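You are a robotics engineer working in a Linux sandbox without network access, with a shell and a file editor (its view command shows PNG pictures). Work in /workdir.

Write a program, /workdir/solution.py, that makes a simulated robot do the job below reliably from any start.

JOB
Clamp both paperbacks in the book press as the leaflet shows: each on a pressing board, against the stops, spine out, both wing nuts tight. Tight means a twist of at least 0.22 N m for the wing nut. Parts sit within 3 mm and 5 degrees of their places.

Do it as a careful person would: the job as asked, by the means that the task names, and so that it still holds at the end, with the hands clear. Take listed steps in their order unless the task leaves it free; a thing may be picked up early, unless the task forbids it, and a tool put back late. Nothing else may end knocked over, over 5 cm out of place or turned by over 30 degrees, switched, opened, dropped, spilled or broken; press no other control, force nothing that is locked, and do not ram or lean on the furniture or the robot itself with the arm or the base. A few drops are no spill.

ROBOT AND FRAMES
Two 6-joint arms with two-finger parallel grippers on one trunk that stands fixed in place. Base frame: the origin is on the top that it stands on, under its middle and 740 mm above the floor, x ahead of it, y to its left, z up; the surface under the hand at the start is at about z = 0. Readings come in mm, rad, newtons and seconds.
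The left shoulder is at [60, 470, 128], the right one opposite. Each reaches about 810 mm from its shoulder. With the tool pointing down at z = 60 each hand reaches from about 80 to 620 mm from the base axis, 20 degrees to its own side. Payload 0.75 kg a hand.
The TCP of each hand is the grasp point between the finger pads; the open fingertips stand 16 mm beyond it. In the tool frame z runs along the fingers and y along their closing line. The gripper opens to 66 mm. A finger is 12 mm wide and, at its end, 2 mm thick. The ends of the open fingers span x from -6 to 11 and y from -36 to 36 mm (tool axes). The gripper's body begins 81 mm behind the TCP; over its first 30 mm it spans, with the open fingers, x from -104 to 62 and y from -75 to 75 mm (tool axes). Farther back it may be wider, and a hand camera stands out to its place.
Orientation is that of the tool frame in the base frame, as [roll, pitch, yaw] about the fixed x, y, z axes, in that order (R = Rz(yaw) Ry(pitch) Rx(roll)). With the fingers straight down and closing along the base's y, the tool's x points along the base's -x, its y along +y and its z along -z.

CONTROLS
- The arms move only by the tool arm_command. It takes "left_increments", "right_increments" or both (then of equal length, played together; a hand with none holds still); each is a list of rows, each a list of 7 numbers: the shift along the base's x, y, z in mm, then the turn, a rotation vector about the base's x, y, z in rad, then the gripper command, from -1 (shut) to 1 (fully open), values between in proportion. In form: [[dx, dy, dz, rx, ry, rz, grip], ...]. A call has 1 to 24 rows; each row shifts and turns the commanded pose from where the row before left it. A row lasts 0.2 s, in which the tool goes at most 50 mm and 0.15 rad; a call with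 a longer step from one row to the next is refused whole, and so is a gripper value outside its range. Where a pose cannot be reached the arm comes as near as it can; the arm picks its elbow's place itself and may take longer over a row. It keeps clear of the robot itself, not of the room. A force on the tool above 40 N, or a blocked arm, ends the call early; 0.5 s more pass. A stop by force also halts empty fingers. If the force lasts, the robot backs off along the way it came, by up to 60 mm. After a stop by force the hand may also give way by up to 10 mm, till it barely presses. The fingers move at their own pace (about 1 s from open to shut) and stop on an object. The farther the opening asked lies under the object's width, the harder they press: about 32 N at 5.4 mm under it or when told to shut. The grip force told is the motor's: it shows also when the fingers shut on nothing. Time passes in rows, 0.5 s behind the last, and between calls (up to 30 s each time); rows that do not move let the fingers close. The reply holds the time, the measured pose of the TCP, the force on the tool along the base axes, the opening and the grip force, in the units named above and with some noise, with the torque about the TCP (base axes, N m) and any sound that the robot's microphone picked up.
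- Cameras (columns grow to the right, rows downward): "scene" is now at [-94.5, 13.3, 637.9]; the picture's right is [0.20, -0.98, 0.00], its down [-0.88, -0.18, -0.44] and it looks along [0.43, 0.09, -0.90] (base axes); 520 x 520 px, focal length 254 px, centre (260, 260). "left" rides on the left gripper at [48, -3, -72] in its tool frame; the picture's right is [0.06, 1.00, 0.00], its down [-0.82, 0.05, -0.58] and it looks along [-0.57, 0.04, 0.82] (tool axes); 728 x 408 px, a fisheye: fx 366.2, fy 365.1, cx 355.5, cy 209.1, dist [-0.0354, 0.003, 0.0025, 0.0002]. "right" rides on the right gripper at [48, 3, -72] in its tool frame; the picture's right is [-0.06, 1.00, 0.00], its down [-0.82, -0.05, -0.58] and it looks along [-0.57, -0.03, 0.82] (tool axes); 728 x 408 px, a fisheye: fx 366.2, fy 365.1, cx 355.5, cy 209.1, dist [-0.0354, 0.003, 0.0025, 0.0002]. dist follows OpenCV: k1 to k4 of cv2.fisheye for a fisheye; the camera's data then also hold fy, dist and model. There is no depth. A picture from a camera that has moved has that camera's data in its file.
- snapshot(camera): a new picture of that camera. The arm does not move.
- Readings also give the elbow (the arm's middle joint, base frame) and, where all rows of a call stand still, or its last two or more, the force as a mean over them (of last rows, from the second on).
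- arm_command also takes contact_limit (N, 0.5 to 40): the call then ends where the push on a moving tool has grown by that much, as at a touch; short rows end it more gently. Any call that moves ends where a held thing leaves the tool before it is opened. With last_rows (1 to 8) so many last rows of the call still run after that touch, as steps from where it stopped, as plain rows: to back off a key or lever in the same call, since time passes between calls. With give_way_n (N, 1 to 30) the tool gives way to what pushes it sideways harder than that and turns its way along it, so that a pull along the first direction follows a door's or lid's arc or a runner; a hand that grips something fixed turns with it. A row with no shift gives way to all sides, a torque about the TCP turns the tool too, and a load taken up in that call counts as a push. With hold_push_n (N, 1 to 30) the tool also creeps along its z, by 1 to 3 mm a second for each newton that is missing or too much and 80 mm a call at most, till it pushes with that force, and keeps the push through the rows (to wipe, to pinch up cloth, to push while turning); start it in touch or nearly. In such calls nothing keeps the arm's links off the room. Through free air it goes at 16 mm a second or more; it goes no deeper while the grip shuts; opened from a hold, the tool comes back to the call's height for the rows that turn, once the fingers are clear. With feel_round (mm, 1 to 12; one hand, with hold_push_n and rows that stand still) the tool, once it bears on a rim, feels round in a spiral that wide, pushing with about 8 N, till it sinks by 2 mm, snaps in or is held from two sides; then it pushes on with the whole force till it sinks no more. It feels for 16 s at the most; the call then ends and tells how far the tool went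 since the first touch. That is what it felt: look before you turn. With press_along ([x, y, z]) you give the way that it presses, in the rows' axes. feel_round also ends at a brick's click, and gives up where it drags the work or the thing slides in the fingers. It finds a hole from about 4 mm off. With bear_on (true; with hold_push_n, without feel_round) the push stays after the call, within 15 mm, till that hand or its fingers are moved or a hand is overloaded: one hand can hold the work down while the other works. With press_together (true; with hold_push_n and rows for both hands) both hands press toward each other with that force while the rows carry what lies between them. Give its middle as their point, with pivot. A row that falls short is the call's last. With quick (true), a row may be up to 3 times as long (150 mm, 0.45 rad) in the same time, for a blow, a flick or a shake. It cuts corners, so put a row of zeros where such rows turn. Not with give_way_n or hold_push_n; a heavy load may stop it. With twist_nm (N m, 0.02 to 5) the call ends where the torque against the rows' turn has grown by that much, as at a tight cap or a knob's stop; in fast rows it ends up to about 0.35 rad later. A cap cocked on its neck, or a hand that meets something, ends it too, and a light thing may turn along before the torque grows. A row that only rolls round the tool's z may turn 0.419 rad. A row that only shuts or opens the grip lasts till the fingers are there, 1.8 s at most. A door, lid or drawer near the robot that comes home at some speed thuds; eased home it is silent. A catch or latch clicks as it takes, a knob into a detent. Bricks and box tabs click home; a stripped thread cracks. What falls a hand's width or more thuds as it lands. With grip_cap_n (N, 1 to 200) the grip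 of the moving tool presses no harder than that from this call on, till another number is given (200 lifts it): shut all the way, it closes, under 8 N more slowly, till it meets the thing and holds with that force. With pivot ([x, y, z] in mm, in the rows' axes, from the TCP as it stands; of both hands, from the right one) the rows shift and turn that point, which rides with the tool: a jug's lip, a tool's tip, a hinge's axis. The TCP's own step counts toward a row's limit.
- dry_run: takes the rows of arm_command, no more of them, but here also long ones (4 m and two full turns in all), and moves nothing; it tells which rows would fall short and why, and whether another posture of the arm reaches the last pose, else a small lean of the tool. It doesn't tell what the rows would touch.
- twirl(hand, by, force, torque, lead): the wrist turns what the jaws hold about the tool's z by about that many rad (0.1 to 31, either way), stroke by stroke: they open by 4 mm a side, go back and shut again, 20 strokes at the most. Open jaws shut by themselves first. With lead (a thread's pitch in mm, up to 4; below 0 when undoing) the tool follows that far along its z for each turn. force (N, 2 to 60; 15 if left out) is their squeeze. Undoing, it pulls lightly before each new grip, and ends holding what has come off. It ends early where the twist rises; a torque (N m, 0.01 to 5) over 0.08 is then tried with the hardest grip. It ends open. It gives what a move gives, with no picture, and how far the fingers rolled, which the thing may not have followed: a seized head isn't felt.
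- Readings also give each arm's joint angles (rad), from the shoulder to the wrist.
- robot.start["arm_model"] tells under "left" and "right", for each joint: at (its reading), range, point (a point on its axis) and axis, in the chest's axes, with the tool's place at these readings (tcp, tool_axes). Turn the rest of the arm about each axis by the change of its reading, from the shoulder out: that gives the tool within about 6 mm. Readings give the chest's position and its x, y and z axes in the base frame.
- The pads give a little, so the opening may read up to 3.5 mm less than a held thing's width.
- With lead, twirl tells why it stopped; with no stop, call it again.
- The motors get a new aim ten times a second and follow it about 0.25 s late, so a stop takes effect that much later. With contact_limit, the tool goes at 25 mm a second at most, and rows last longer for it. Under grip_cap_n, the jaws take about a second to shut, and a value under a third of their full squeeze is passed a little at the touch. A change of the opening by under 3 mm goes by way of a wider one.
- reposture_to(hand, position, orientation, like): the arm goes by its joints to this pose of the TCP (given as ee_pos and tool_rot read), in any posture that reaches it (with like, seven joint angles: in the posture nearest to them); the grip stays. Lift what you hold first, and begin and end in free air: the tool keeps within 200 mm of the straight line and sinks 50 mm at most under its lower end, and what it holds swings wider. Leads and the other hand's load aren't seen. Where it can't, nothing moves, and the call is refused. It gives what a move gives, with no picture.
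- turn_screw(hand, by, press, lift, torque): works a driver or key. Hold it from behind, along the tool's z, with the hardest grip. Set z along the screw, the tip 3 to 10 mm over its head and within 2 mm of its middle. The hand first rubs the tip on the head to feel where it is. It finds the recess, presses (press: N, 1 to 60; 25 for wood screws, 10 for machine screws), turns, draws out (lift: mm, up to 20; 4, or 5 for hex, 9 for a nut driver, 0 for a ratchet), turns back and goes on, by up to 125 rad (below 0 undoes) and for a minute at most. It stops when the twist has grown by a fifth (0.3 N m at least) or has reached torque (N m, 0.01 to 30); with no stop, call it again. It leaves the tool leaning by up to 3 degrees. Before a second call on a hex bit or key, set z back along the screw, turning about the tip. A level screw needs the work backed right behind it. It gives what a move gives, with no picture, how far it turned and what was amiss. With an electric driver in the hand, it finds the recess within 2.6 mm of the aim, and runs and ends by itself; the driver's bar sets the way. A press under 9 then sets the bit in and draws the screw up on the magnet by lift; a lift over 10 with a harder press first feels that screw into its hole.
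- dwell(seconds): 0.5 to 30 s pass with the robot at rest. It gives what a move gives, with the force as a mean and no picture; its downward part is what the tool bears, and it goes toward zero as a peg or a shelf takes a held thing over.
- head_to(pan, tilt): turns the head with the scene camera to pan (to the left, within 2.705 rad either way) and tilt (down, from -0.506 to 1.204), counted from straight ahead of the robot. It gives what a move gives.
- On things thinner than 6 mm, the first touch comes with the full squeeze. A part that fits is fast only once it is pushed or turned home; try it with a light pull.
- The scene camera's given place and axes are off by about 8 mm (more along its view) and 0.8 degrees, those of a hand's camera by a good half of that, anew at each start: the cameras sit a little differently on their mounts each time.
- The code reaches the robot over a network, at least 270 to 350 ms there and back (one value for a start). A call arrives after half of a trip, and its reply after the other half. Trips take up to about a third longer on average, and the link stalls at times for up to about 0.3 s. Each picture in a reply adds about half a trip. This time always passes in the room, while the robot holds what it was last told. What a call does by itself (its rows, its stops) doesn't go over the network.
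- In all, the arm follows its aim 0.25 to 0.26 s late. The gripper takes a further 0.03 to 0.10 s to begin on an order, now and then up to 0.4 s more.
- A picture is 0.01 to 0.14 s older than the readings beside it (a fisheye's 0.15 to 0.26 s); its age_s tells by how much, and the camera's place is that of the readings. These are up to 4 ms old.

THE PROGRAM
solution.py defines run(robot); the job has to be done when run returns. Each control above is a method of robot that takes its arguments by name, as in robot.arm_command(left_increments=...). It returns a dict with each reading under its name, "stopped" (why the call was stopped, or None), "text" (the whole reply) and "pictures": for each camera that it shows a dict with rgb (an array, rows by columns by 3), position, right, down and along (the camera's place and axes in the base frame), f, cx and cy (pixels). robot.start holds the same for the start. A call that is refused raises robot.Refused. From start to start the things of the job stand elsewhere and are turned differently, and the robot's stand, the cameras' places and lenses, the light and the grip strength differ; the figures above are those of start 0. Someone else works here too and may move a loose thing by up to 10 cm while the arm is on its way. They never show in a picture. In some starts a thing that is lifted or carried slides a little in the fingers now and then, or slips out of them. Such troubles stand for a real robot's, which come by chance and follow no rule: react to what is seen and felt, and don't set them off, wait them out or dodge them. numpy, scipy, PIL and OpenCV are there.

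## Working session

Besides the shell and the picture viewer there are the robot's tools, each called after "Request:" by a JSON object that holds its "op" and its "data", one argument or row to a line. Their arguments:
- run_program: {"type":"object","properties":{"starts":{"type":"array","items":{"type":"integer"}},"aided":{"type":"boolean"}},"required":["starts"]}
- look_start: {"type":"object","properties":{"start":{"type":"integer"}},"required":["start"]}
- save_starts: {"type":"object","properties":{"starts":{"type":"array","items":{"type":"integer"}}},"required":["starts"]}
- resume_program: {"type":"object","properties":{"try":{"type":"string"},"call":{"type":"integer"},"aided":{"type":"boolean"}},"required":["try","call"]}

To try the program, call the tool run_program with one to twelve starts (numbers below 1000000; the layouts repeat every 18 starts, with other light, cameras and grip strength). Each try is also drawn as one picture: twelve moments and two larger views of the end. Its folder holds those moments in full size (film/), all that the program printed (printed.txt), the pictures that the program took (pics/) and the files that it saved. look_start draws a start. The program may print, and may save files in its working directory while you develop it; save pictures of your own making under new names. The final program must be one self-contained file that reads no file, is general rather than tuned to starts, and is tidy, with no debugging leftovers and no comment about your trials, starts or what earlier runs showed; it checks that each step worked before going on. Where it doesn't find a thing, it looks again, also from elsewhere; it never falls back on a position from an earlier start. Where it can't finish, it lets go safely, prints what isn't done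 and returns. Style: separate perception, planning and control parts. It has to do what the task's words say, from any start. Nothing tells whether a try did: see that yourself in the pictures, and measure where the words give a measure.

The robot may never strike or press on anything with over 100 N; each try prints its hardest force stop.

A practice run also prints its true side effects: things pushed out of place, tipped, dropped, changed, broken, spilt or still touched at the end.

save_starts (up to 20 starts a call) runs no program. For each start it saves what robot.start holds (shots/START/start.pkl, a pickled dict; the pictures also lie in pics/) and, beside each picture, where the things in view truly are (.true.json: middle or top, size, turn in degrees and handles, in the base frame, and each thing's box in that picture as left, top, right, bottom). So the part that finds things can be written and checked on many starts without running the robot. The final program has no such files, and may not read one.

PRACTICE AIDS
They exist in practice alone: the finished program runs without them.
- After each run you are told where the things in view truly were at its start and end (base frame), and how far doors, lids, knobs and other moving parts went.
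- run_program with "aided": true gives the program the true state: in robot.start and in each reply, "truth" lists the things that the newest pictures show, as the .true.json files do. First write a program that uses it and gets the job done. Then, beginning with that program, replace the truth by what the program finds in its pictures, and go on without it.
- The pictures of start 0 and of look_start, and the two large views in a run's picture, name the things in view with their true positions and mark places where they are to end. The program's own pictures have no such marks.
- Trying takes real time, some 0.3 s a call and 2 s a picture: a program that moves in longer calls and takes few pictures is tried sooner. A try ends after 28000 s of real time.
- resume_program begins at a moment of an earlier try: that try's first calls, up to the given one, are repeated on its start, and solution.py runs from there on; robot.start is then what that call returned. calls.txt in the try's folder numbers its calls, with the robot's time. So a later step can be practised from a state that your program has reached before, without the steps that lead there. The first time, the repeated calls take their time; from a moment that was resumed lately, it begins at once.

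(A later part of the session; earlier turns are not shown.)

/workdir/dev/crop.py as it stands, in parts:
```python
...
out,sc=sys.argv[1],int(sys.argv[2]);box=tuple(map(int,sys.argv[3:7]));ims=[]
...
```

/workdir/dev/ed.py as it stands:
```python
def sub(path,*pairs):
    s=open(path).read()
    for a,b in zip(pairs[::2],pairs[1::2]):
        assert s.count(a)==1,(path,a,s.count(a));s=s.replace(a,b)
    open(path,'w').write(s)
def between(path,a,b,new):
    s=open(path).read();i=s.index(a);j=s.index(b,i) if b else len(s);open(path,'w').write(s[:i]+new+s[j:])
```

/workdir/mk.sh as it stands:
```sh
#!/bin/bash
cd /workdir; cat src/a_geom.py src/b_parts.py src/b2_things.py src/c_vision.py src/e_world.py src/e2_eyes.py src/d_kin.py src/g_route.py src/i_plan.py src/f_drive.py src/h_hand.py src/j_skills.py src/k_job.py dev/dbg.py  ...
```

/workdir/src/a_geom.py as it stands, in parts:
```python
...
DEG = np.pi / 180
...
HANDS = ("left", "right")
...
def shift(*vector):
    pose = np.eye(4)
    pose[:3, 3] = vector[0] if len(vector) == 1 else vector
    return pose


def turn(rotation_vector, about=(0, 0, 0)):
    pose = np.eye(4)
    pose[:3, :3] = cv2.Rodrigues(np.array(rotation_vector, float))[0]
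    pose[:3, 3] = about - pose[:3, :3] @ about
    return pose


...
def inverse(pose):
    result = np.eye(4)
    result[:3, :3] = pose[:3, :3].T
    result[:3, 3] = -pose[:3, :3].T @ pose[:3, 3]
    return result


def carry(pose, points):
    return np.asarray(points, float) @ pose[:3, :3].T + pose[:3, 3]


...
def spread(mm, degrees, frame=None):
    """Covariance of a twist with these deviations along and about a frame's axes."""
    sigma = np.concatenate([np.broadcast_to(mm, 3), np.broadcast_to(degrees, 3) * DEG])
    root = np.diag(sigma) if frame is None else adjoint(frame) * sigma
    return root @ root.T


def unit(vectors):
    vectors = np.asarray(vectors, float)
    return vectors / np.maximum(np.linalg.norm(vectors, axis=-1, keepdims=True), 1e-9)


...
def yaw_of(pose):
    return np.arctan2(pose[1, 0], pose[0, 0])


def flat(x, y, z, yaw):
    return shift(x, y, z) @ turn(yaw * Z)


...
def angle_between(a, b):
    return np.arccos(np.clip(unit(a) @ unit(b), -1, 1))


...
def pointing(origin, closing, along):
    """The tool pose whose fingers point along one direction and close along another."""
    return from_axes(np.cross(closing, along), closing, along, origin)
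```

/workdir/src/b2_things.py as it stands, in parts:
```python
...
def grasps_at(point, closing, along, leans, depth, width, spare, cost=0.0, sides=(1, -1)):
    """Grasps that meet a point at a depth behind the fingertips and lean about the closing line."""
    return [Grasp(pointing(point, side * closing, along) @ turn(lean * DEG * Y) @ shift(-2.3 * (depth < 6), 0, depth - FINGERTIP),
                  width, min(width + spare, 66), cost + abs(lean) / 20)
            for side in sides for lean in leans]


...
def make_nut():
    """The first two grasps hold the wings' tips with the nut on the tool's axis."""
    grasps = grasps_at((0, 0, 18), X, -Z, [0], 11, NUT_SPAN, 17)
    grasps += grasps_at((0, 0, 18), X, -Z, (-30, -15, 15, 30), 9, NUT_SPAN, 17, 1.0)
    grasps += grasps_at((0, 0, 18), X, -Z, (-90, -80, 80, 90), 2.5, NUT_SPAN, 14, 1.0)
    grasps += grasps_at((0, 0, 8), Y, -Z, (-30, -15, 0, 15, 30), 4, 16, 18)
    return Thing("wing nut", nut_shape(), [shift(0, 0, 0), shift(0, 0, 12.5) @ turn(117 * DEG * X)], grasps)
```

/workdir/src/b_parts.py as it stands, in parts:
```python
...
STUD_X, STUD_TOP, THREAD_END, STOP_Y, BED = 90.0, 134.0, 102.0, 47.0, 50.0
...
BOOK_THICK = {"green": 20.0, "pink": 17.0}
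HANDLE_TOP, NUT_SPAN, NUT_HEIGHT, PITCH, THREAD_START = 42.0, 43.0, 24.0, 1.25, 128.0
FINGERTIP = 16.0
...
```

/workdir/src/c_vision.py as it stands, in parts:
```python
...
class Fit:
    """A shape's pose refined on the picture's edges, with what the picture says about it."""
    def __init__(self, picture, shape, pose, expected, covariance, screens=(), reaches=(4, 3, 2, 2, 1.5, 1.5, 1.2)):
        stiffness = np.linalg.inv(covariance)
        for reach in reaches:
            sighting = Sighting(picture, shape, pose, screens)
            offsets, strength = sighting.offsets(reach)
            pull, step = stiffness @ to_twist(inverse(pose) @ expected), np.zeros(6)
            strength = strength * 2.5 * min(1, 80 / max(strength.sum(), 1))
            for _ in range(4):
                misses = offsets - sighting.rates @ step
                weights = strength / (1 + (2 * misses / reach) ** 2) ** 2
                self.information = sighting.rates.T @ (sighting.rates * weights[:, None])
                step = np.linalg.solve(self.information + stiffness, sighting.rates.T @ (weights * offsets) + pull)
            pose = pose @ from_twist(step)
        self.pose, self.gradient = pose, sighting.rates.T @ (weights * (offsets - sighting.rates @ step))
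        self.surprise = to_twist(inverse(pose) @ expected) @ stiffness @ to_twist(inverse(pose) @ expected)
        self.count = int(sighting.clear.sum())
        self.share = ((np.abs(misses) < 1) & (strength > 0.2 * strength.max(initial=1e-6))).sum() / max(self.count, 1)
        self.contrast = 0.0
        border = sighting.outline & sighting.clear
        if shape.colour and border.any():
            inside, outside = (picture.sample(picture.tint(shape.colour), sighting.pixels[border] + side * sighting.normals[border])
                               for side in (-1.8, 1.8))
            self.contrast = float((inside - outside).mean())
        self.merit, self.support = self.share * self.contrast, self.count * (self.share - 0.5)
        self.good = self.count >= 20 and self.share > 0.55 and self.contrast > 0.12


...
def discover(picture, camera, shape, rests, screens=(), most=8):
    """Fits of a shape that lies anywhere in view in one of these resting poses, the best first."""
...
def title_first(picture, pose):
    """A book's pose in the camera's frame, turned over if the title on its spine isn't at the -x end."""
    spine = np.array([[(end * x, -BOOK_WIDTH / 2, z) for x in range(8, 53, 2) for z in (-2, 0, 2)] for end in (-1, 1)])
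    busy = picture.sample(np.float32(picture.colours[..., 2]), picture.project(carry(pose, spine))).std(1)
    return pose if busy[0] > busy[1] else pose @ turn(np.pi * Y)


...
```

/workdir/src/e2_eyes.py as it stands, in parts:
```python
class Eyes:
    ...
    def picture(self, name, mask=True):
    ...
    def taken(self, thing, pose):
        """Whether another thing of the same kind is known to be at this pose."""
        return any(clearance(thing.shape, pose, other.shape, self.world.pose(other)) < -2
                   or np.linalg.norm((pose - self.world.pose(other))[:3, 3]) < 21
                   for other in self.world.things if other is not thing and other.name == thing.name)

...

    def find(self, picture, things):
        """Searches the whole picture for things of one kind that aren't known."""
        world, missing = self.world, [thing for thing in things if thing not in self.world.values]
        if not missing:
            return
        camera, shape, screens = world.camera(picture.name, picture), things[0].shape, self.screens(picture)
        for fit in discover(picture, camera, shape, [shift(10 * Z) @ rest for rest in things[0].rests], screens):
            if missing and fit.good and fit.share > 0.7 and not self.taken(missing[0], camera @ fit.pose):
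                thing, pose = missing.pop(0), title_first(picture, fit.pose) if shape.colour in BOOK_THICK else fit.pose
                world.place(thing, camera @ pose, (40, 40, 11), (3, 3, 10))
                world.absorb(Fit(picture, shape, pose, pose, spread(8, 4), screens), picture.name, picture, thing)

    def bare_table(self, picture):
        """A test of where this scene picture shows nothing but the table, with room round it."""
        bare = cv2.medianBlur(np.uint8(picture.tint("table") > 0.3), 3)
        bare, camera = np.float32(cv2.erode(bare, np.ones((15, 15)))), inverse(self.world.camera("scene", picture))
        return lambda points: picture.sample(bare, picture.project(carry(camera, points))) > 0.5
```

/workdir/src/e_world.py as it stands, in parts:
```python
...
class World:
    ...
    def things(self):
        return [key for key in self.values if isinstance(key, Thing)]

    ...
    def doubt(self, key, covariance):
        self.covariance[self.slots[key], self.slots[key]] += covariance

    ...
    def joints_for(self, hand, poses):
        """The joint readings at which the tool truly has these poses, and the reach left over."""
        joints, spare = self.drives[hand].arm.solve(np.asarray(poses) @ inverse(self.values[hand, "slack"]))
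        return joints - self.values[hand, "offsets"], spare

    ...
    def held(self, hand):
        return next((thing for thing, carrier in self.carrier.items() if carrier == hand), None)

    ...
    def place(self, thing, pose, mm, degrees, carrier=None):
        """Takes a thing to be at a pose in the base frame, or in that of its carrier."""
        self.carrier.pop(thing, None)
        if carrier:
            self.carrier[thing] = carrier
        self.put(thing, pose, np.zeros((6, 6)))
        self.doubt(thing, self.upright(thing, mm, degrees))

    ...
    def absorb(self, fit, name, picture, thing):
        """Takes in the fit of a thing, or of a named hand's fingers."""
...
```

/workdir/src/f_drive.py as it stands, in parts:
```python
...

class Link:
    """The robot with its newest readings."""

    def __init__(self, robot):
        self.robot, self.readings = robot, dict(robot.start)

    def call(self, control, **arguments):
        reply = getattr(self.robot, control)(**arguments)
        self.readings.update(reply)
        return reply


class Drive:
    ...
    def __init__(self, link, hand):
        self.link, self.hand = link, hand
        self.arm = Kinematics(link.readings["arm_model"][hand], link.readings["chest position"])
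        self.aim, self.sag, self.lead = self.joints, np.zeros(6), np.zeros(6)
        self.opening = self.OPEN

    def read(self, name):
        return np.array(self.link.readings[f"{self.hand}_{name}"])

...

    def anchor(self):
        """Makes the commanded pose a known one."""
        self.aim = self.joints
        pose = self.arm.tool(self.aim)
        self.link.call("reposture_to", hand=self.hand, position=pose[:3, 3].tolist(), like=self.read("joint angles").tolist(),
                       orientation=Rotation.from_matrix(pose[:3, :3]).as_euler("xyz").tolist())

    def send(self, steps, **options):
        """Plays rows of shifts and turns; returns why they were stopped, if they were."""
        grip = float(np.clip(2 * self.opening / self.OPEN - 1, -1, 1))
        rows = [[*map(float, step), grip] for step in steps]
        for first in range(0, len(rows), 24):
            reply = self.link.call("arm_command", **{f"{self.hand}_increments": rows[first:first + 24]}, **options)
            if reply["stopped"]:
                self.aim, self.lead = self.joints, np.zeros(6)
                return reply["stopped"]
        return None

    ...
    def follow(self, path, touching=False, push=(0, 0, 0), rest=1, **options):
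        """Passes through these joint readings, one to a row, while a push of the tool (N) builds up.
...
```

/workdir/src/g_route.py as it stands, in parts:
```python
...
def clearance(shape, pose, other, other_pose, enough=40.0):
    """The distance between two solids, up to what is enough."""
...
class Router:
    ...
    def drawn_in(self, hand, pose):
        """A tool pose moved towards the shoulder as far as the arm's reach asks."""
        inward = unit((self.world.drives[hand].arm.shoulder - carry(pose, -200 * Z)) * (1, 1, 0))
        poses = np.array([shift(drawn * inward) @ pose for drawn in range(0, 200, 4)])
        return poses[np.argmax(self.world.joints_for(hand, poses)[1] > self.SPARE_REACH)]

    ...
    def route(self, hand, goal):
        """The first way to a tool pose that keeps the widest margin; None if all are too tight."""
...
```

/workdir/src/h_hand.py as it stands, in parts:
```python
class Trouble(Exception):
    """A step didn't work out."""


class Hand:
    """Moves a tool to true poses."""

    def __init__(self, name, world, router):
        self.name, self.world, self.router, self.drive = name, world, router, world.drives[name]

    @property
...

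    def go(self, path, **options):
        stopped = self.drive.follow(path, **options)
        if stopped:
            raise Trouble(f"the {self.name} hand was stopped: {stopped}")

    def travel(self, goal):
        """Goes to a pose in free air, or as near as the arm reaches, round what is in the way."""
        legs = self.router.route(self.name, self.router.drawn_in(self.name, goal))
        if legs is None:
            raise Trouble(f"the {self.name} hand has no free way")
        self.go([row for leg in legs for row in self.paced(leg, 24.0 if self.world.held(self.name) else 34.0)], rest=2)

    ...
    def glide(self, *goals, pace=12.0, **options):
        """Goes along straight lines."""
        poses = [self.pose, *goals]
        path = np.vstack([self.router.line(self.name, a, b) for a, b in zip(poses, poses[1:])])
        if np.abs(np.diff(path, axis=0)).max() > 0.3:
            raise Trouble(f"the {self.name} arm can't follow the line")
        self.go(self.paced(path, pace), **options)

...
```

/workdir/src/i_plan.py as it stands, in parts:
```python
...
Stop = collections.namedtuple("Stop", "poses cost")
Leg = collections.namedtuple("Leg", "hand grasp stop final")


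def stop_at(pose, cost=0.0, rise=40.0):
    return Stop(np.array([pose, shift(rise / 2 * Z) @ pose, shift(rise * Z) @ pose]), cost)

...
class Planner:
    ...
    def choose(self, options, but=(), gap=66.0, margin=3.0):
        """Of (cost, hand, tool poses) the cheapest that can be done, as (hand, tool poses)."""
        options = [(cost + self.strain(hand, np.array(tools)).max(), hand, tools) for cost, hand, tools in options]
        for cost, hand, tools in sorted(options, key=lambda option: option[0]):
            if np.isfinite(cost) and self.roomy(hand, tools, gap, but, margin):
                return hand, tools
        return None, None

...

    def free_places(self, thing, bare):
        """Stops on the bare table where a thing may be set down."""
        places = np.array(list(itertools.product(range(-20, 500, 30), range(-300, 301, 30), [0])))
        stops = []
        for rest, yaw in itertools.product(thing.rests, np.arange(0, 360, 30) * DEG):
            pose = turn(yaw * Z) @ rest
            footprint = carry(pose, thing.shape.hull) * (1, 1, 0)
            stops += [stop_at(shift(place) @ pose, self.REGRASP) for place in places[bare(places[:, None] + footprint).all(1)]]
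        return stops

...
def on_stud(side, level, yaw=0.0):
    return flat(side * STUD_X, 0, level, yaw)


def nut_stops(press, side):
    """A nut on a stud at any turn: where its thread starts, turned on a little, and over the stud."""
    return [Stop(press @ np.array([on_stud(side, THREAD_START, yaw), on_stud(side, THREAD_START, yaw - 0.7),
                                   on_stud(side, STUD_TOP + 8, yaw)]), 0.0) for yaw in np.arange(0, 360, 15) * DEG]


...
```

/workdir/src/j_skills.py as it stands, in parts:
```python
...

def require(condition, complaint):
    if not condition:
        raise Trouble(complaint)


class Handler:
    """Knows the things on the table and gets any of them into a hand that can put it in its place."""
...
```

View /tmp/m.png

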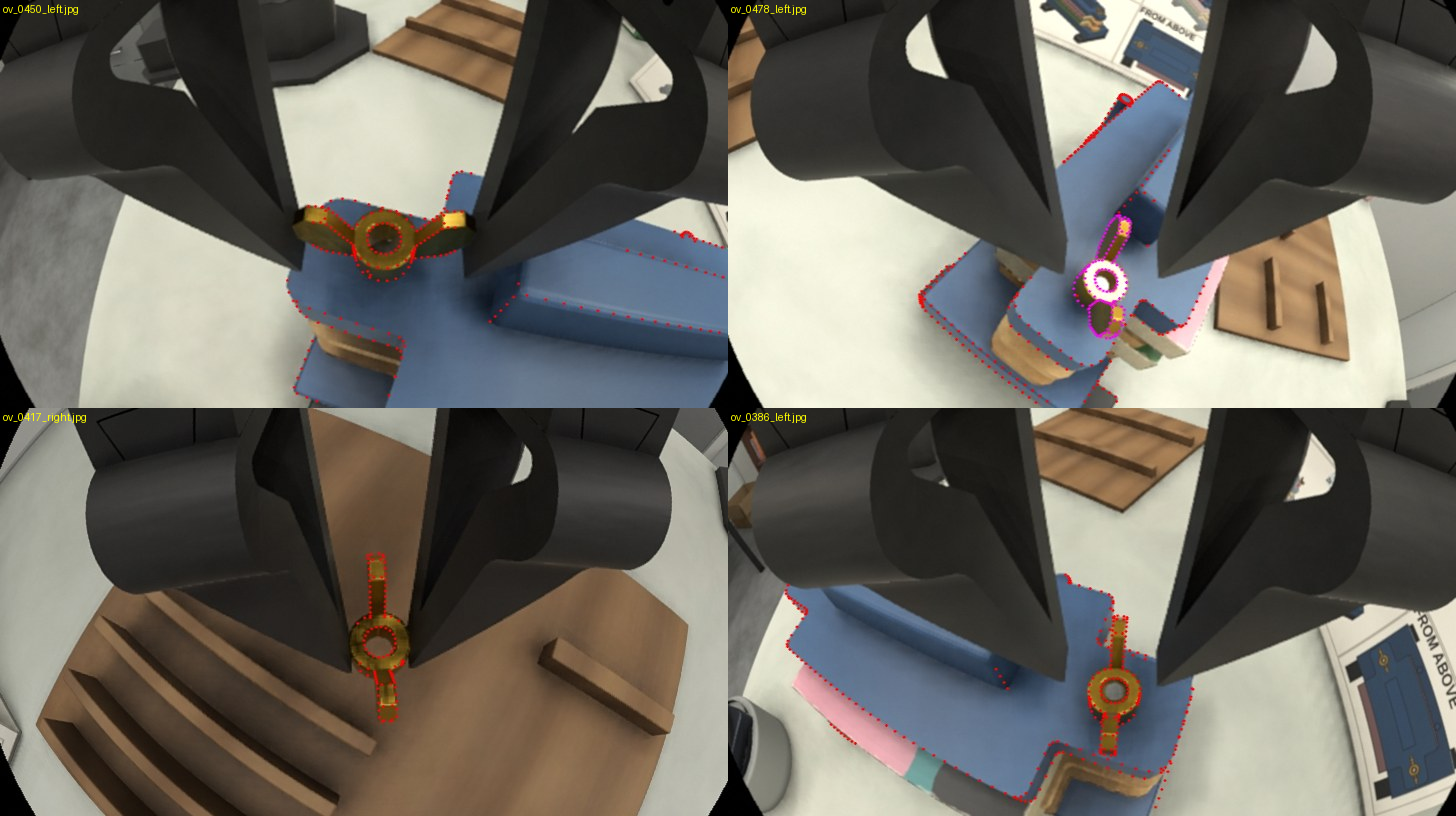

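```bash
cd /workdir; grep -v 'see .*OK\|turner\| in off\|   nut' runs/023_start7/log.txt | cut -c1-420 | head -90
```

```text
[  0] left joint diff [   4.   15.   40.  -23.  -18. 1443.]
[  0] right joint diff [0. 0. 0. 0. 0. 0.]
[545]  see left platen FAIL (122 0.21 0.20) chi 7 d [ 0.   0.5 -0.8 -0.  -0.4  0.2] at [239.5  79.2 127.5] yaw -20.7 up [-0.5  0.  57.3] 
[561] NUT 0 0.16 51.8:-0.00(-3) 61.6:0.06(-7) 71.4:0.09(-9) 81.4:0.09(-10) 91.5:0.08(-8) 101.4:0.07(-10) 111.4:0.06(-9) 121.4:0.07(-10) 131.6:0.04(-6) 141.8:0.03(-3) 151.9:0.05(0) 161.9:0.06(-1) 171.9:0.07(0)
[561] end off [-1.1 -2.4 13. ] rolled 171.9 lag -0.9 twist 0.069 F [ 0.8 -3.9 -1.7] gap 23.6 0.5
[564]  see left platen FAIL (63 0.30 0.18) chi 16 d [ 0.5  0.2  0.3  0.  -0.   0.6] at [239.5  79.1 127.5] yaw -20.7 up [-0.5 -0.  57.3] 
[564]    after [ 89.6  -0.3 122.3   0.2   0.9 165.2] platen [ -0.8   1.1 105.8  -0.1   0.1  -0.1]
[567]  see left wing nut FAIL (126 0.15 0.00) (122 0.31 0.20) chi 1 d [-0.6  0.6 -0.1  0.1  0.   6.3] at [154.  110.  133.4] yaw -165.9 up [-1.4  0.6 57.3] 
[567]  see left press FAIL (55 0.07 0.00) chi 5 d [-2.4  0.1 -0.7 -0.   0.1  0.1] at [240.4  77.9  67.2] yaw -20.7 up [-0.6 -0.1 57.3] 
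[567]  see left platen FAIL (94 0.15 0.04) chi 3 d [-0.2 -1.7  0.3  0.  -0.1  0. ] at [239.5  79.1 127.5] yaw -20.7 up [-0.5 -0.  57.3] 
[572] NUT 1 0.16 44.3:0.18(-16)
[572] end off [-2.5 -2.7 14.9] rolled 44.3 lag -16.0 twist 0.177 F [ 1.7 -4.8  9.9] gap 25.3 5.3
[575]  see left wing nut FAIL (137 0.15 0.01) (61 0.25 -0.09) chi 3 d [ 1.1 -1.  -0.5 -0.5  0.2 -1.6] at [154.  110.  133.4] yaw -165.9 up [-1.4  0.6 57.3] 
[575]  see left press FAIL (115 0.15 0.08) chi 8 d [ 0.3 -1.  -0.  -0.2 -0.1  0.9] at [240.4  77.9  67.2] yaw -20.7 up [-0.6 -0.1 57.3] 
[575]  see left platen FAIL (117 0.20 0.09) chi 6 d [-0.3  0.2 -2.2 -0.2  0.3  0.3] at [239.5  79.1 127.5] yaw -20.7 up [-0.5 -0.  57.3] 
[575]    after [ -91.4   -0.2  122.6    1.1   -0.9 -145.2] platen [ -0.8   1.1 105.8  -0.1   0.1  -0.1]
[578]  see left press FAIL (75 0.51 0.31) chi 8 d [-0.2  0.3  0.6  0.7 -0.1  0.2] at [240.5  77.8  67.2] yaw -20.7 up [-0.6 -0.1 57.3] 
[578]  see left platen FAIL (47 0.26 0.17) chi 14 d [-0.3 -0.9  0.3 -0.  -0.  -0.4] at [239.6  79.1 127.5] yaw -20.7 up [-0.5 -0.  57.3] 
[594] NUT 0 0.16 51.2:0.06(-11) 61.4:0.08(-8) 71.6:0.07(-4) 81.7:0.09(-2) 91.5:0.10(-5) 101.6:0.05(-4) 111.4:0.10(-7) 121.5:0.10(-6) 131.7:0.07(-2) 141.8:0.06(0) 151.4:0.04(-7) 161.6:0.06(-4) 171.7:0.04(-2)
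[594] end off [-1.2 -1.3 13.1] rolled 171.7 lag -2.9 twist 0.041 F [ 2.2 -4.1 -0.4] gap 24.3 0.1
[597]  see left press FAIL (129 0.43 0.31) chi 10 d [ 0.3 -1.  -0.3  0.2 -0.6  0.6] at [240.5  77.8  67.2] yaw -20.7 up [-0.6 -0.1 57.3] 
[597]  see left platen FAIL (126 0.21 0.05) chi 20 d [ 1.  -0.5 -0.1  0.2 -0.3  0.9] at [239.6  79.1 127.5] yaw -20.7 up [-0.5 -0.  57.3] 
[597]    after [ 89.6  -0.4 121.9  -0.1   0.5  40.1] platen [ -0.8   1.1 105.8  -0.1   0.1  -0.1]
[601]  see left wing nut FAIL (123 0.24 -0.04) (84 0.49 0.19) chi 2 d [-0.7 -0.1 -1.1  0.9 -0.1  3.6] at [154.1 110.  133.4] yaw -165.9 up [-1.4  0.6 57.3] 
[601]  see left press FAIL (64 0.05 -0.00) chi 3 d [-2.   0.  -0.7 -0.   0.1  0.1] at [240.5  77.8  67.2] yaw -20.7 up [-0.6 -0.1 57.3] 
[601]  see left platen FAIL (92 0.14 0.01) chi 4 d [-1.8  0.  -0.6  0.   0.  -0.1] at [239.6  79.1 127.5] yaw -20.7 up [-0.5 -0.  57.3] 
[605] NUT 1 0.16 
[605] end off [-0.3 -3.  14.1] rolled 41.2 lag -12.5 twist 0.195 F [  5.3 -13.9  17.5] gap 24.5 2.9
[608]  see left wing nut FAIL (152 0.26 -0.04) (122 0.19 0.01) chi 5 d [-1.5 -1.   0.  -0.2  0.1 17.6] at [154.1 110.  133.4] yaw -165.9 up [-1.4  0.6 57.3] 
[608]  see left press FAIL (105 0.27 0.08) chi 19 d [-2.6 -2.9 -0.3  0.1 -0.1  0.5] at [240.5  77.8  67.2] yaw -20.7 up [-0.6 -0.1 57.3] 
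[608]  see left platen FAIL (101 0.27 0.21) chi 12 d [ 0.3 -2.7 -1.6 -0.5  0.7 -0.3] at [239.6  79.1 127.5] yaw -20.7 up [-0.5 -0.  57.3] 
[608]    after [ -91.4   -0.2  122.6    1.1   -0.9 -145.2] platen [ -0.8   1.1 105.8  -0.1   0.1  -0.1]
[611]  see left press FAIL (67 0.30 0.25) chi 13 d [ 1.4  0.4 -0.8  0.4 -0.4  0.4] at [240.5  77.8  67.2] yaw -20.7 up [-0.6 -0.1 57.3] 
[611]  see left platen FAIL (77 0.25 0.19) chi 6 d [-0.2  0.3  0.  -0.   0.   0.4] at [239.6  79.  127.5] yaw -20.7 up [-0.5 -0.  57.3] 
[626] NUT 0 0.16 51.5:0.06(-7) 61.7:0.09(-3) 71.3:0.07(-10) 81.6:0.04(-4) 91.7:0.06(-3) 101.6:0.07(-4) 111.7:0.05(-3) 121.5:0.06(-6) 131.6:0.07(-6) 141.4:0.09(-9) 151.3:0.05(-10) 161.3:0.04(-10) 171.3:0.06(-10)
[626] end off [-1.2 -1.8  7.1] rolled 171.3 lag -10.7 twist 0.060 F [ 1.7 -6.   5.8] gap 24.1 0.4
[629]  see left press FAIL (155 0.28 -0.03) chi 7 d [-0.6 -0.8  0.2 -0.2  0.1 -0.3] at [240.5  77.8  67.2] yaw -20.7 up [-0.6 -0.1 57.3] 
[629]  see left platen FAIL (120 0.30 0.25) chi 33 d [ 0.1 -2.6  1.4 -0.1  0.2  0.8] at [239.6  79.  127.5] yaw -20.7 up [-0.5 -0.  57.3] 
[629]    after [ 89.6  -0.3 121.4   0.2   0.8 -84.9] platen [ -0.8   1.1 105.8  -0.1   0.1  -0.1]
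[633]  see left wing nut FAIL (128 0.20 0.03) (125 0.27 0.08) chi 1 d [ 0.  -0.8  0.5 -0.4  0.4 -0.1] at [154.1 110.  133.4] yaw -165.9 up [-1.4  0.6 57.3] 
[633]  see left press FAIL (56 0.07 -0.00) chi 5 d [-2.5  0.  -0.4 -0.   0.1  0.1] at [240.5  77.8  67.2] yaw -20.7 up [-0.6 -0.1 57.3] 
[633]  see left platen FAIL (91 0.19 -0.01) chi 3 d [-1.1  1.5 -0.2 -0.  -0.   0.3] at [239.6  79.  127.5] yaw -20.7 up [-0.5 -0.  57.3] 
[637] NUT 1 0.16 
[637] end off [ 6.  -2.2 14.9] rolled 41.0 lag -21.4 twist 0.381 F [  7.1 -16.4  12.2] gap 26.0 6.7
[640]  see left wing nut FAIL (148 0.28 0.15) (112 0.29 -0.02) chi 14 d [ 0.9 -3.   0.4  0.2 -0.4 36.1] at [154.1 110.  133.4] yaw -165.9 up [-1.4  0.6 57.3] 
[640]  see left press FAIL (83 0.23 0.11) chi 22 d [-2.8 -3.2 -0.4  0.1  0.1  0.5] at [240.5  77.8  67.2] yaw -20.7 up [-0.6 -0.1 57.3] 
[640]  see left platen FAIL (115 0.19 0.09) chi 9 d [-0.   0.5 -1.  -0.3  0.4  0.8] at [239.6  79.  127.5] yaw -20.7 up [-0.5 -0.  57.3] 
[640]    after [ -91.4   -0.2  122.6    1.1   -0.9 -145.2] platen [ -0.8   1.1 105.8  -0.1   0.1  -0.1]
[643]  see left platen FAIL (161 0.17 0.23) chi 16 d [ 0.5 -0.3 -0.7  0.2  0.1  0.8] at [239.6  79.  127.5] yaw -20.7 up [-0.5 -0.  57.3] 
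[659] NUT 0 0.16 51.8:0.09(-3) 61.9:0.05(-1) 71.8:0.05(-3) 81.6:0.11(-6) 91.7:0.08(-5) 101.7:0.10(-4) 111.7:0.08(-5) 121.8:0.09(-3) 131.6:0.09(-7) 141.3:0.12(-10) 151.5:0.08(-8) 161.6:0.12(-6) 171.6:0.12(-6)
[659] end off [-2.3 -1.6  8.4] rolled 171.6 lag -6.4 twist 0.123 F [-2.9  4.6  1. ] gap 24.0 2.1
[662]  see left platen FAIL (78 0.18 0.12) chi 24 d [ 0.5  1.  -0.3 -0.2  0.3  0.3] at [239.7  79.  127.5] yaw -20.7 up [-0.5 -0.  57.3] 
[662]    after [ 89.5  -0.3 120.7   0.9   0.3 153.3] platen [ -0.8   1.1 105.8  -0.1   0.1  -0.1]
[665]  see left wing nut FAIL (125 0.26 -0.00) (118 0.26 0.04) chi 6 d [-1.8 -1.1  0.3  1.6  0.7  3.8] at [154.2 109.9 133.4] yaw -165.9 up [-1.4  0.6 57.3] 
[665]  see left press FAIL (78 0.17 -0.00) chi 4 d [-1.8  0.7 -0.5 -0.1  0.2 -0. ] at [240.6  77.7  67.2] yaw -20.7 up [-0.6 -0.1 57.3] 
[665]  see left platen FAIL (99 0.19 0.01) chi 6 d [ 1.9  1.5 -0.4 -0.1 -0.2  0.3] at [239.7  79.  127.5] yaw -20.7 up [-0.5 -0.  57.3] 
[669] NUT 1 0.16 
[669] end off [ 5.3 -3.8 15. ] rolled 41.1 lag -20.8 twist 0.352 F [  8.1 -12.3  12.3] gap 25.1 4.5
[672]  see left wing nut FAIL (117 0.30 0.14) (88 0.26 0.03) chi 22 d [ 2.  -3.  -1.7 -1.8  1.8 38.8] at [154.2 109.9 133.4] yaw -165.9 up [-1.4  0.6 57.3] 
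[672]  see left press FAIL (81 0.20 0.08) chi 12 d [-2.  -2.3 -0.7 -0.4  0.3  0.4] at [240.6  77.7  67.2] yaw -20.7 up [-0.6 -0.1 57.3] 
[672]  see left platen FAIL (115 0.20 0.13) chi 12 d [-3.1 -1.3 -1.3 -0.1  0.1 -0.1] at [239.7  79.  127.5] yaw -20.7 up [-0.5 -0.  57.3] 
[672]    after [ -91.4   -0.2  122.6    1.1   -0.9 -145.2] platen [ -0.8   1.1 105.8  -0.1   0.1  -0.1]
[675]  see left press FAIL (75 0.47 0.31) chi 4 d [-0.1 -0.   0.2  0.4 -0.2  0.1] at [240.6  77.7  67.2] yaw -20.7 up [-0.6 -0.1 57.3] 
[675]  see left platen FAIL (60 0.17 0.15) chi 9 d [ 0.2  0.4  0.1 -0.  -0.2  0.5] at [239.7  79.  127.5] yaw -20.7 up [-0.5 -0.  57.3] 
[681] NUT 0 0.16 51.2:0.11(-10) 61.2:0.12(-11) 71.2:0.19(-10)
[681] end off [-1.9 -2.2  8.7] rolled 71.2 lag -10.6 twist 0.193 F [-0.2 -5.5 -0.6] gap 24.2 1.8
[684]  see left press FAIL (56 0.59 -0.00) chi 2 d [-0.2 -0.3  0.3  0.1 -0.1 -0.1] at [240.6  77.7  67.2] yaw -20.7 up [-0.6 -0.1 57.3] 
[684]  see left platen FAIL (112 0.19 0.14) chi 16 d [-0.4  0.6 -0.4  0.2 -0.   0.5] at [239.7  79.  127.5] yaw -20.8 up [-0.5 -0.  57.3] 
[684]    after [ 89.5  -0.3 120.5   0.9   0.3 132.2] platen [ -0.8   1.1 105.8  -0.1   0.1  -0.1]
[688]  see left wing nut FAIL (124 0.22 0.01) (119 0.29 0.17) chi 4 d [-1.4 -0.6  0.2  1.6 -1.1  3.3] at [154.2 109.9 133.4] yaw -165.9 up [-1.4  0.6 57.3] 
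[688]  see left press FAIL (57 0.07 0.00) chi 10 d [-3.4  0.  -0.5 -0.   0.1  0.1] at [240.6  77.7  67.2] yaw -20.7 up [-0.6 -0.1 57.3] 
[688]  see left platen FAIL (92 0.18 0.05) chi 2 d [-0.2 -1.1 -0.6 -0.1  0.1 -0.5] at [239.7  79.  127.5] yaw -20.8 up [-0.5 -0.  57.3] 
[692] NUT 1 0.16 
[692] end off [ 3.8 -0.5 14.7] rolled 40.7 lag -23.1 twist 0.335 F [ 5.1 -5.5 14.9] gap 24.6 2.5
[695]  see left press FAIL (144 0.28 0.08) chi 20 d [-1.7  1.4  1.2 -0.9 -0.6  0.8] at [240.6  77.7  67.2] yaw -20.7 up [-0.6 -0.1 57.3] 
[695]  see left platen FAIL (109 0.20 0.21) chi 15 d [-1.2 -2.6 -2.2 -0.1  0.6 -0.6] at [239.7  79.  127.5] yaw -20.8 up [-0.5 -0.  57.3] 
[695]    after [-90.3 -21.2 126.2   4.1   0.  173.7] platen [ -0.8   1.1 105.8  -0.1   0.1  -0.1]
[695] SAVED snug call 695
[699]  see left press FAIL (82 0.46 0.19) chi 4 d [-0.4 -0.5  0.2 -0.1 -0.2 -0.1] at [240.6  77.7  67.2] yaw -20.7 up [-0.6 -0.1 57.3] 
[699]  see left platen FAIL (93 0.20 0.17) chi 48 d [ 2.   0.4 -1.2 -0.1  0.2  0.5] at [239.7  78.9 127.5] yaw -20.8 up [-0.5 -0.  57.3] 
[711] NUT 0 0.3 51.4:0.18(-14) 54.5:0.20(-11) 57.2:0.17(-18) 60.4:0.21(-13) 63.4:0.26(-14) 66.1:0.24(-20) 69.2:0.29(-18) 72.0:0.36(-22)
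[711] end off [ 0.7  2.3 13.8] rolled 72.0 lag -22.0 twist 0.364 F [ 1.3  0.7 -8.3] gap 24.7 2.3
[714]  see left press FAIL (95 0.52 0.72) chi 22 d [ 0.4 -1.6 -0.7  0.3 -0.7  0.9] at [240.6  77.7  67.2] yaw -20.7 up [-0.6 -0.1 57.3] 
[714]  see left platen FAIL (167 0.12 0.11) chi 17 d [ 0.4 -0.2  1.9 -0.3  0.5 -0.6] at [239.7  78.9 127.5] yaw -20.8 up [-0.5 -0.  57.3] 
[714]    after [ 89.5  -0.4 120.3   0.3  -0.1 113.7] platen [ -0.8   1.1 105.8  -0.1   0.1  -0.1]
[717]  see left press FAIL (182 0.36 0.08) chi 22 d [ 1.3  0.4 -0.8  0.  -0.5 -1. ] at [240.6  77.7  67.2] yaw -20.7 up [-0.6 -0.1 57.3] 
[717]  see left platen FAIL (138 0.19 0.17) chi 24 d [-1.3 -2.   1.7 -0.4 -0.4 -1. ] at [239.7  78.9 127.5] yaw -20.8 up [-0.5 -0.  57.3] 
[732] NUT 1 0.3 51.7:0.07(-5) 61.4:0.12(-9) 71.7:0.06(-5) 81.2:0.08(-13) 91.5:0.13(-8) 101.7:0.03(-5) 111.7:0.09(-5) 121.6:0.02(-7) 131.6:0.06(-6) 141.5:0.07(-8) 151.5:0.08(-8) 161.6:0.09(-7)
[732] end off [ -0.6 -18.7   6.7] rolled 161.6 lag -7.2 twist 0.094 F [ 0.6 -1.   3.1] gap 24.3 1.3
[735]  see left press FAIL (59 0.15 0.00) chi 7 d [ 0.6  1.1 -0.1 -0.3  0.2 -0.3] at [240.6  77.7  67.2] yaw -20.7 up [-0.6 -0.1 57.3] 
```

```bash
cd /workdir; grep 'NUT\|SOUND\|STOP\| end off' runs/023_start7/log.txt | cut -c1-420 | tail -14; grep -n . runs/022_start7/calls.txt | sed -n '1,3p;397,402p;536,545p' | cut -c1-200;  grep -n . runs/023_start7/calls.txt | sed -n '458,462p;536,543p' | cut -c1-200
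```

```text
[711] NUT 0 0.3 51.4:0.18(-14) 54.5:0.20(-11) 57.2:0.17(-18) 60.4:0.21(-13) 63.4:0.26(-14) 66.1:0.24(-20) 69.2:0.29(-18) 72.0:0.36(-22)
[711] end off [ 0.7  2.3 13.8] rolled 72.0 lag -22.0 twist 0.364 F [ 1.3  0.7 -8.3] gap 24.7 2.3
[732] NUT 1 0.3 51.7:0.07(-5) 61.4:0.12(-9) 71.7:0.06(-5) 81.2:0.08(-13) 91.5:0.13(-8) 101.7:0.03(-5) 111.7:0.09(-5) 121.6:0.02(-7) 131.6:0.06(-6) 141.5:0.07(-8) 151.5:0.08(-8) 161.6:0.09(-7)
[732] end off [ -0.6 -18.7   6.7] rolled 161.6 lag -7.2 twist 0.094 F [ 0.6 -1.   3.1] gap 24.3 1.3
[748] NUT 0 0.45 51.3:0.24(-18) 53.9:0.36(-25) 56.7:0.41(-29) 59.6:0.40(-30) 62.6:0.45(-30)
[748] end off [ 1.6 -0.6 11.5] rolled 62.6 lag -30.9 twist 0.450 F [  7.5 -14.5  -0.3] gap 25.5 8.0
[749] STOPPED arm_command stopped in row 3 (left hand): the held thing left the tool; the commanded pose is now the measured one
[767] NUT 1 0.45 52.6:0.10(21) 62.8:0.11(25) 72.9:0.10(26) 82.8:0.12(25) 92.6:0.10(21) 102.9:0.05(27) 113.3:0.02(33) 123.0:0.05(29) 132.9:0.06(26) 142.5:0.11(19) 152.5:0.09(19)
[767] end off [ -2.3 -21.6   8.9] rolled 152.5 lag 19.4 twist 0.094 F [-3.7 13.3  0. ] gap 24.2 1.5
[783] NUT 0 0.6 51.9:0.21(3) 54.1:0.42(-10) 56.4:0.58(-22) 59.4:0.57(-22) 62.4:0.63(-22)
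[783] end off [ 1.1  0.7 11.3] rolled 62.4 lag -22.8 twist 0.627 F [-1.   0.  -4.1] gap 25.3 8.4
[784] STOPPED arm_command stopped in row 3 (left hand): the held thing left the tool; the commanded pose is now the measured one
[804] NUT 1 0.6 51.6:-0.06(29) 61.4:0.01(26) 70.9:-0.01(17) 80.3:0.12(7) 90.1:0.10(3) 100.3:0.12(7) 110.1:0.08(3) 119.6:0.11(-4) 129.6:0.12(-4) 139.4:0.08(-7) 149.2:0.15(-11) 152.3:0.12(-8)
[804] end off [  0.7 -19.    5.6] rolled 152.3 lag -8.7 twist 0.115 F [ 1.2 -2.5  3.8] gap 25.1 1.2
1:1 1.3 s reposture_to
2:2 1.8 s snapshot
3:3 3.8 s reposture_to
397:397 1000.9 s arm_command
398:398 1002.9 s arm_command
399:399 1009.3 s arm_command
400:400 1013.7 s arm_command
401:401 1014.0 s snapshot
402:402 1018.6 s arm_command
536:536 1361.2 s arm_command
537:537 1362.5 s arm_command
538:538 1370.0 s arm_command
539:539 1371.7 s arm_command
540:540 1373.9 s arm_command
458:458 1161.5 s snapshot
459:459 1165.5 s arm_command
460:460 1173.5 s arm_command
461:461 1175.1 s arm_command
462:462 1177.3 s arm_command
536:536 1358.7 s arm_command
537:537 1360.0 s arm_command
538:538 1364.6 s arm_command
539:539 1366.3 s arm_command
540:540 1368.5 s arm_command
541:541 1369.7 s reposture_to
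542:542 1376.0 s arm_command
543:543 1378.9 s arm_command
```

```bash
cd /workdir; python - <<'E'
import sys;sys.path.insert(0,'dev')
from ed import *
# vision
sub('src/c_vision.py','''        self.merit, self.support = self.share * self.contrast, self.count * (self.share - 0.5)
        self.good = self.count >= 20 and self.share > 0.55 and self.contrast > 0.12''','''        self.merit, self.support = self.share * self.contrast * min(self.count, 90), self.count * (self.share - 0.5)
        self.good = self.count >= 20 and self.share > 0.55 and self.contrast > (0.04 if self.support > 25 else 0.12)''')
between('src/e2_eyes.py','    def find(','    def bare_table','''    def find(self, picture, things, floors=(10.0,)):
        """Searches the whole picture for things of one kind that aren't known, resting at about these heights."""
        world, missing = self.world, [thing for thing in things if thing not in self.world.values]
        if not missing:
            return
        camera, shape, screens = world.camera(picture.name, picture), things[0].shape, self.screens(picture)
        rests = [shift(floor * Z) @ rest for floor in floors for rest in things[0].rests]
        solids = [(other.shape, world.pose(other)) for other in world.things if other.rests]
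        for fit in discover(picture, camera, shape, rests, screens):
            inside = any(clearance(shape, camera @ fit.pose, *solid) < -7 for solid in solids)
            if missing and fit.good and fit.share > 0.7 and not inside and not self.taken(missing[0], camera @ fit.pose):
                thing, pose = missing.pop(0), title_first(picture, fit.pose) if shape.colour in BOOK_THICK else fit.pose
                world.place(thing, camera @ pose, (40, 40, 11), (3, 3, 10))
                world.absorb(Fit(picture, shape, pose, pose, spread(8, 4), screens), picture.name, picture, thing)

''')
# planning
between('src/i_plan.py','def nut_stops(',None,'''def nut_stops(press, sides):
    """A nut on one of these studs at any turn: where its thread starts, and over the stud."""
    return [Stop(press @ np.array([on_stud(side, level, yaw) for level in (THREAD_START, STUD_TOP + 8, STUD_TOP + 24)]), 0.0)
            for side in sides for yaw in np.arange(0, 360, 15) * DEG]


def between_wings(nut, lean):
    """The tool pose with the fingertips on either side of a nut's hub, leaning by a rotation vector."""
    height = 11 + 9 * np.linalg.norm(lean)
    return shift(carry(nut, height * Z)) @ turn(lean) @ flat(0, 0, FINGERTIP, yaw_of(nut)) @ pointing(0 * Z, Y, -Z)


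''')
sub('src/i_plan.py','''    def free_places(''','''    def turner(self, nut):
        """The hand that can roll right round with its fingertips at a nut, and its lean as a rotation vector."""
        leans = [0 * Z] + [lean * DEG * np.array([np.cos(heading), np.sin(heading), 0])
                           for lean in range(4, 33, 4) for heading in np.arange(0, 360, 15) * DEG]
        options = []
        for hand, lean in itertools.product(HANDS, leans):
            tool = between_wings(self.world.pose(nut), lean)
            rolls = self.world.joints_for(hand, tool)[0][5] - np.linspace(-ROLL_END, ROLL_END, 12)
            options.append((60 * lean @ lean, hand, [tool @ turn(roll * Z) for roll in rolls]))
        hand, tools = self.choose(options, [nut], STROKE_GAP)
        return hand, hand and angle_between(tools[0][:3, 2], -Z) * unit(np.cross(tools[0][:3, 2], Z))

    def free_places(''','''Leg = collections.namedtuple("Leg", "hand grasp stop final")
''','''Leg = collections.namedtuple("Leg", "hand grasp stop final")

# Turning a nut with the fingertips: their gap, the roll before they meet the wings, and the wrist's range
STROKE_GAP, FREE_ROLL, ROLL_END = 24.0, 52 * DEG, 2.9
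''')
sub('src/b2_things.py','''    """The first two grasps hold the wings' tips with the nut on the tool's axis."""
''','''    """It is held by the tips of its wings or by its hub."""
''','''    grasps += grasps_at((0, 0, 8), Y, -Z, (-30, -15, 0, 15, 30), 4, 16, 18)''','''    grasps += grasps_at((0, 0, 8), Y, -Z, (-30, -15, 0, 15, 30), 4, 16, 18, 2.0)''','''(-90, -80, 80, 90), 2.5, NUT_SPAN, 14, 1.0)''','''(-90, -80, 80, 90), 2.5, NUT_SPAN, 14, 3.0)''')
# drive
sub('src/f_drive.py','''class Link:''','''class Trouble(Exception):
    """A step didn't work out."""


def require(condition, complaint):
    if not condition:
        raise Trouble(complaint)


class Link:''','''        reply = getattr(self.robot, control)(**arguments)
''','''        try:
            reply = getattr(self.robot, control)(**arguments)
        except self.robot.Refused as refusal:
            raise Trouble(f"{control} was refused: {refusal}") from refusal
''','''        self.opening = self.OPEN

''','''        self.opening, self.anchored = self.OPEN, False

''','''                self.aim, self.lead = self.joints, np.zeros(6)
''','''                self.aim, self.lead, self.anchored = self.joints, np.zeros(6), False
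''')
between('src/f_drive.py','    def anchor(','    def send(','''    def anchor(self):
        """Makes the commanded pose a known one again, as it isn't at first and after a stop."""
        if not self.anchored:
            self.anchored = True
            pose = self.arm.tool(self.joints + self.sag)
            aim, like = self.joints + self.sag, self.read("joint angles").tolist()
            self.link.call("reposture_to", hand=self.hand, position=pose[:3, 3].tolist(), like=like,
                           orientation=Rotation.from_matrix(pose[:3, :3]).as_euler("xyz").tolist())
            self.aim, self.lead = aim, np.zeros(6)

''')
sub('src/h_hand.py','''class Trouble(Exception):
    """A step didn't work out."""


''','','''    def go(self, path, **options):
        stopped = self.drive.follow(path, **options)
        if stopped:
            raise Trouble(f"the {self.name} hand was stopped: {stopped}")
''','''    def go(self, path, **options):
        """Follows joint readings; goes on after an alarm about a lost load if the fingers still have it."""
        gap, load = self.drive.gap, self.world.held(self.name)
        stopped = self.drive.follow(path, **options)
        if stopped and "left the tool" in stopped and abs(self.drive.gap - gap) < 2:
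            nearest = np.abs(np.array(path) - self.drive.joints).max(1).argmin()
            stopped = self.drive.follow(path[nearest:], **options)
        if load and (stopped or options.get("touching")):
            self.world.doubt(load, spread((0.8, 0.2, 0.8), (0.4, 2, 0.4), inverse(self.world.values[load])))
        require(not stopped, f"the {self.name} hand was {stopped}")
''','''        legs = self.router.route(self.name, self.router.drawn_in(self.name, goal))
        if legs is None:
            raise Trouble(f"the {self.name} hand has no free way")
''','''        self.drive.anchor()
        legs = self.router.route(self.name, self.router.drawn_in(self.name, goal))
        require(legs, f"the {self.name} hand has no free way")
''','''        if np.abs(np.diff(path, axis=0)).max() > 0.3:
            raise Trouble(f"the {self.name} arm can't follow the line")
''','''        require(np.abs(np.diff(path, axis=0)).max() < 0.3, f"the {self.name} arm can't follow the line")
''')
sub('src/j_skills.py','''def require(condition, complaint):
    if not condition:
        raise Trouble(complaint)


''','')
E
cat src/j_skills.py | sed -n 1,70p >/dev/null; python dev/crop.py 2>&1 | head -3; ls pics | head -40
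```

```text
Traceback (most recent call last):
  File "/workdir/dev/crop.py", line 4, in <module>
    out,sc=sys.argv[1],int(sys.argv[2]);box=tuple(map(int,sys.argv[3:7]));ims=[]
all0.png
all1.png
all2.png
m.png
m2.png
```

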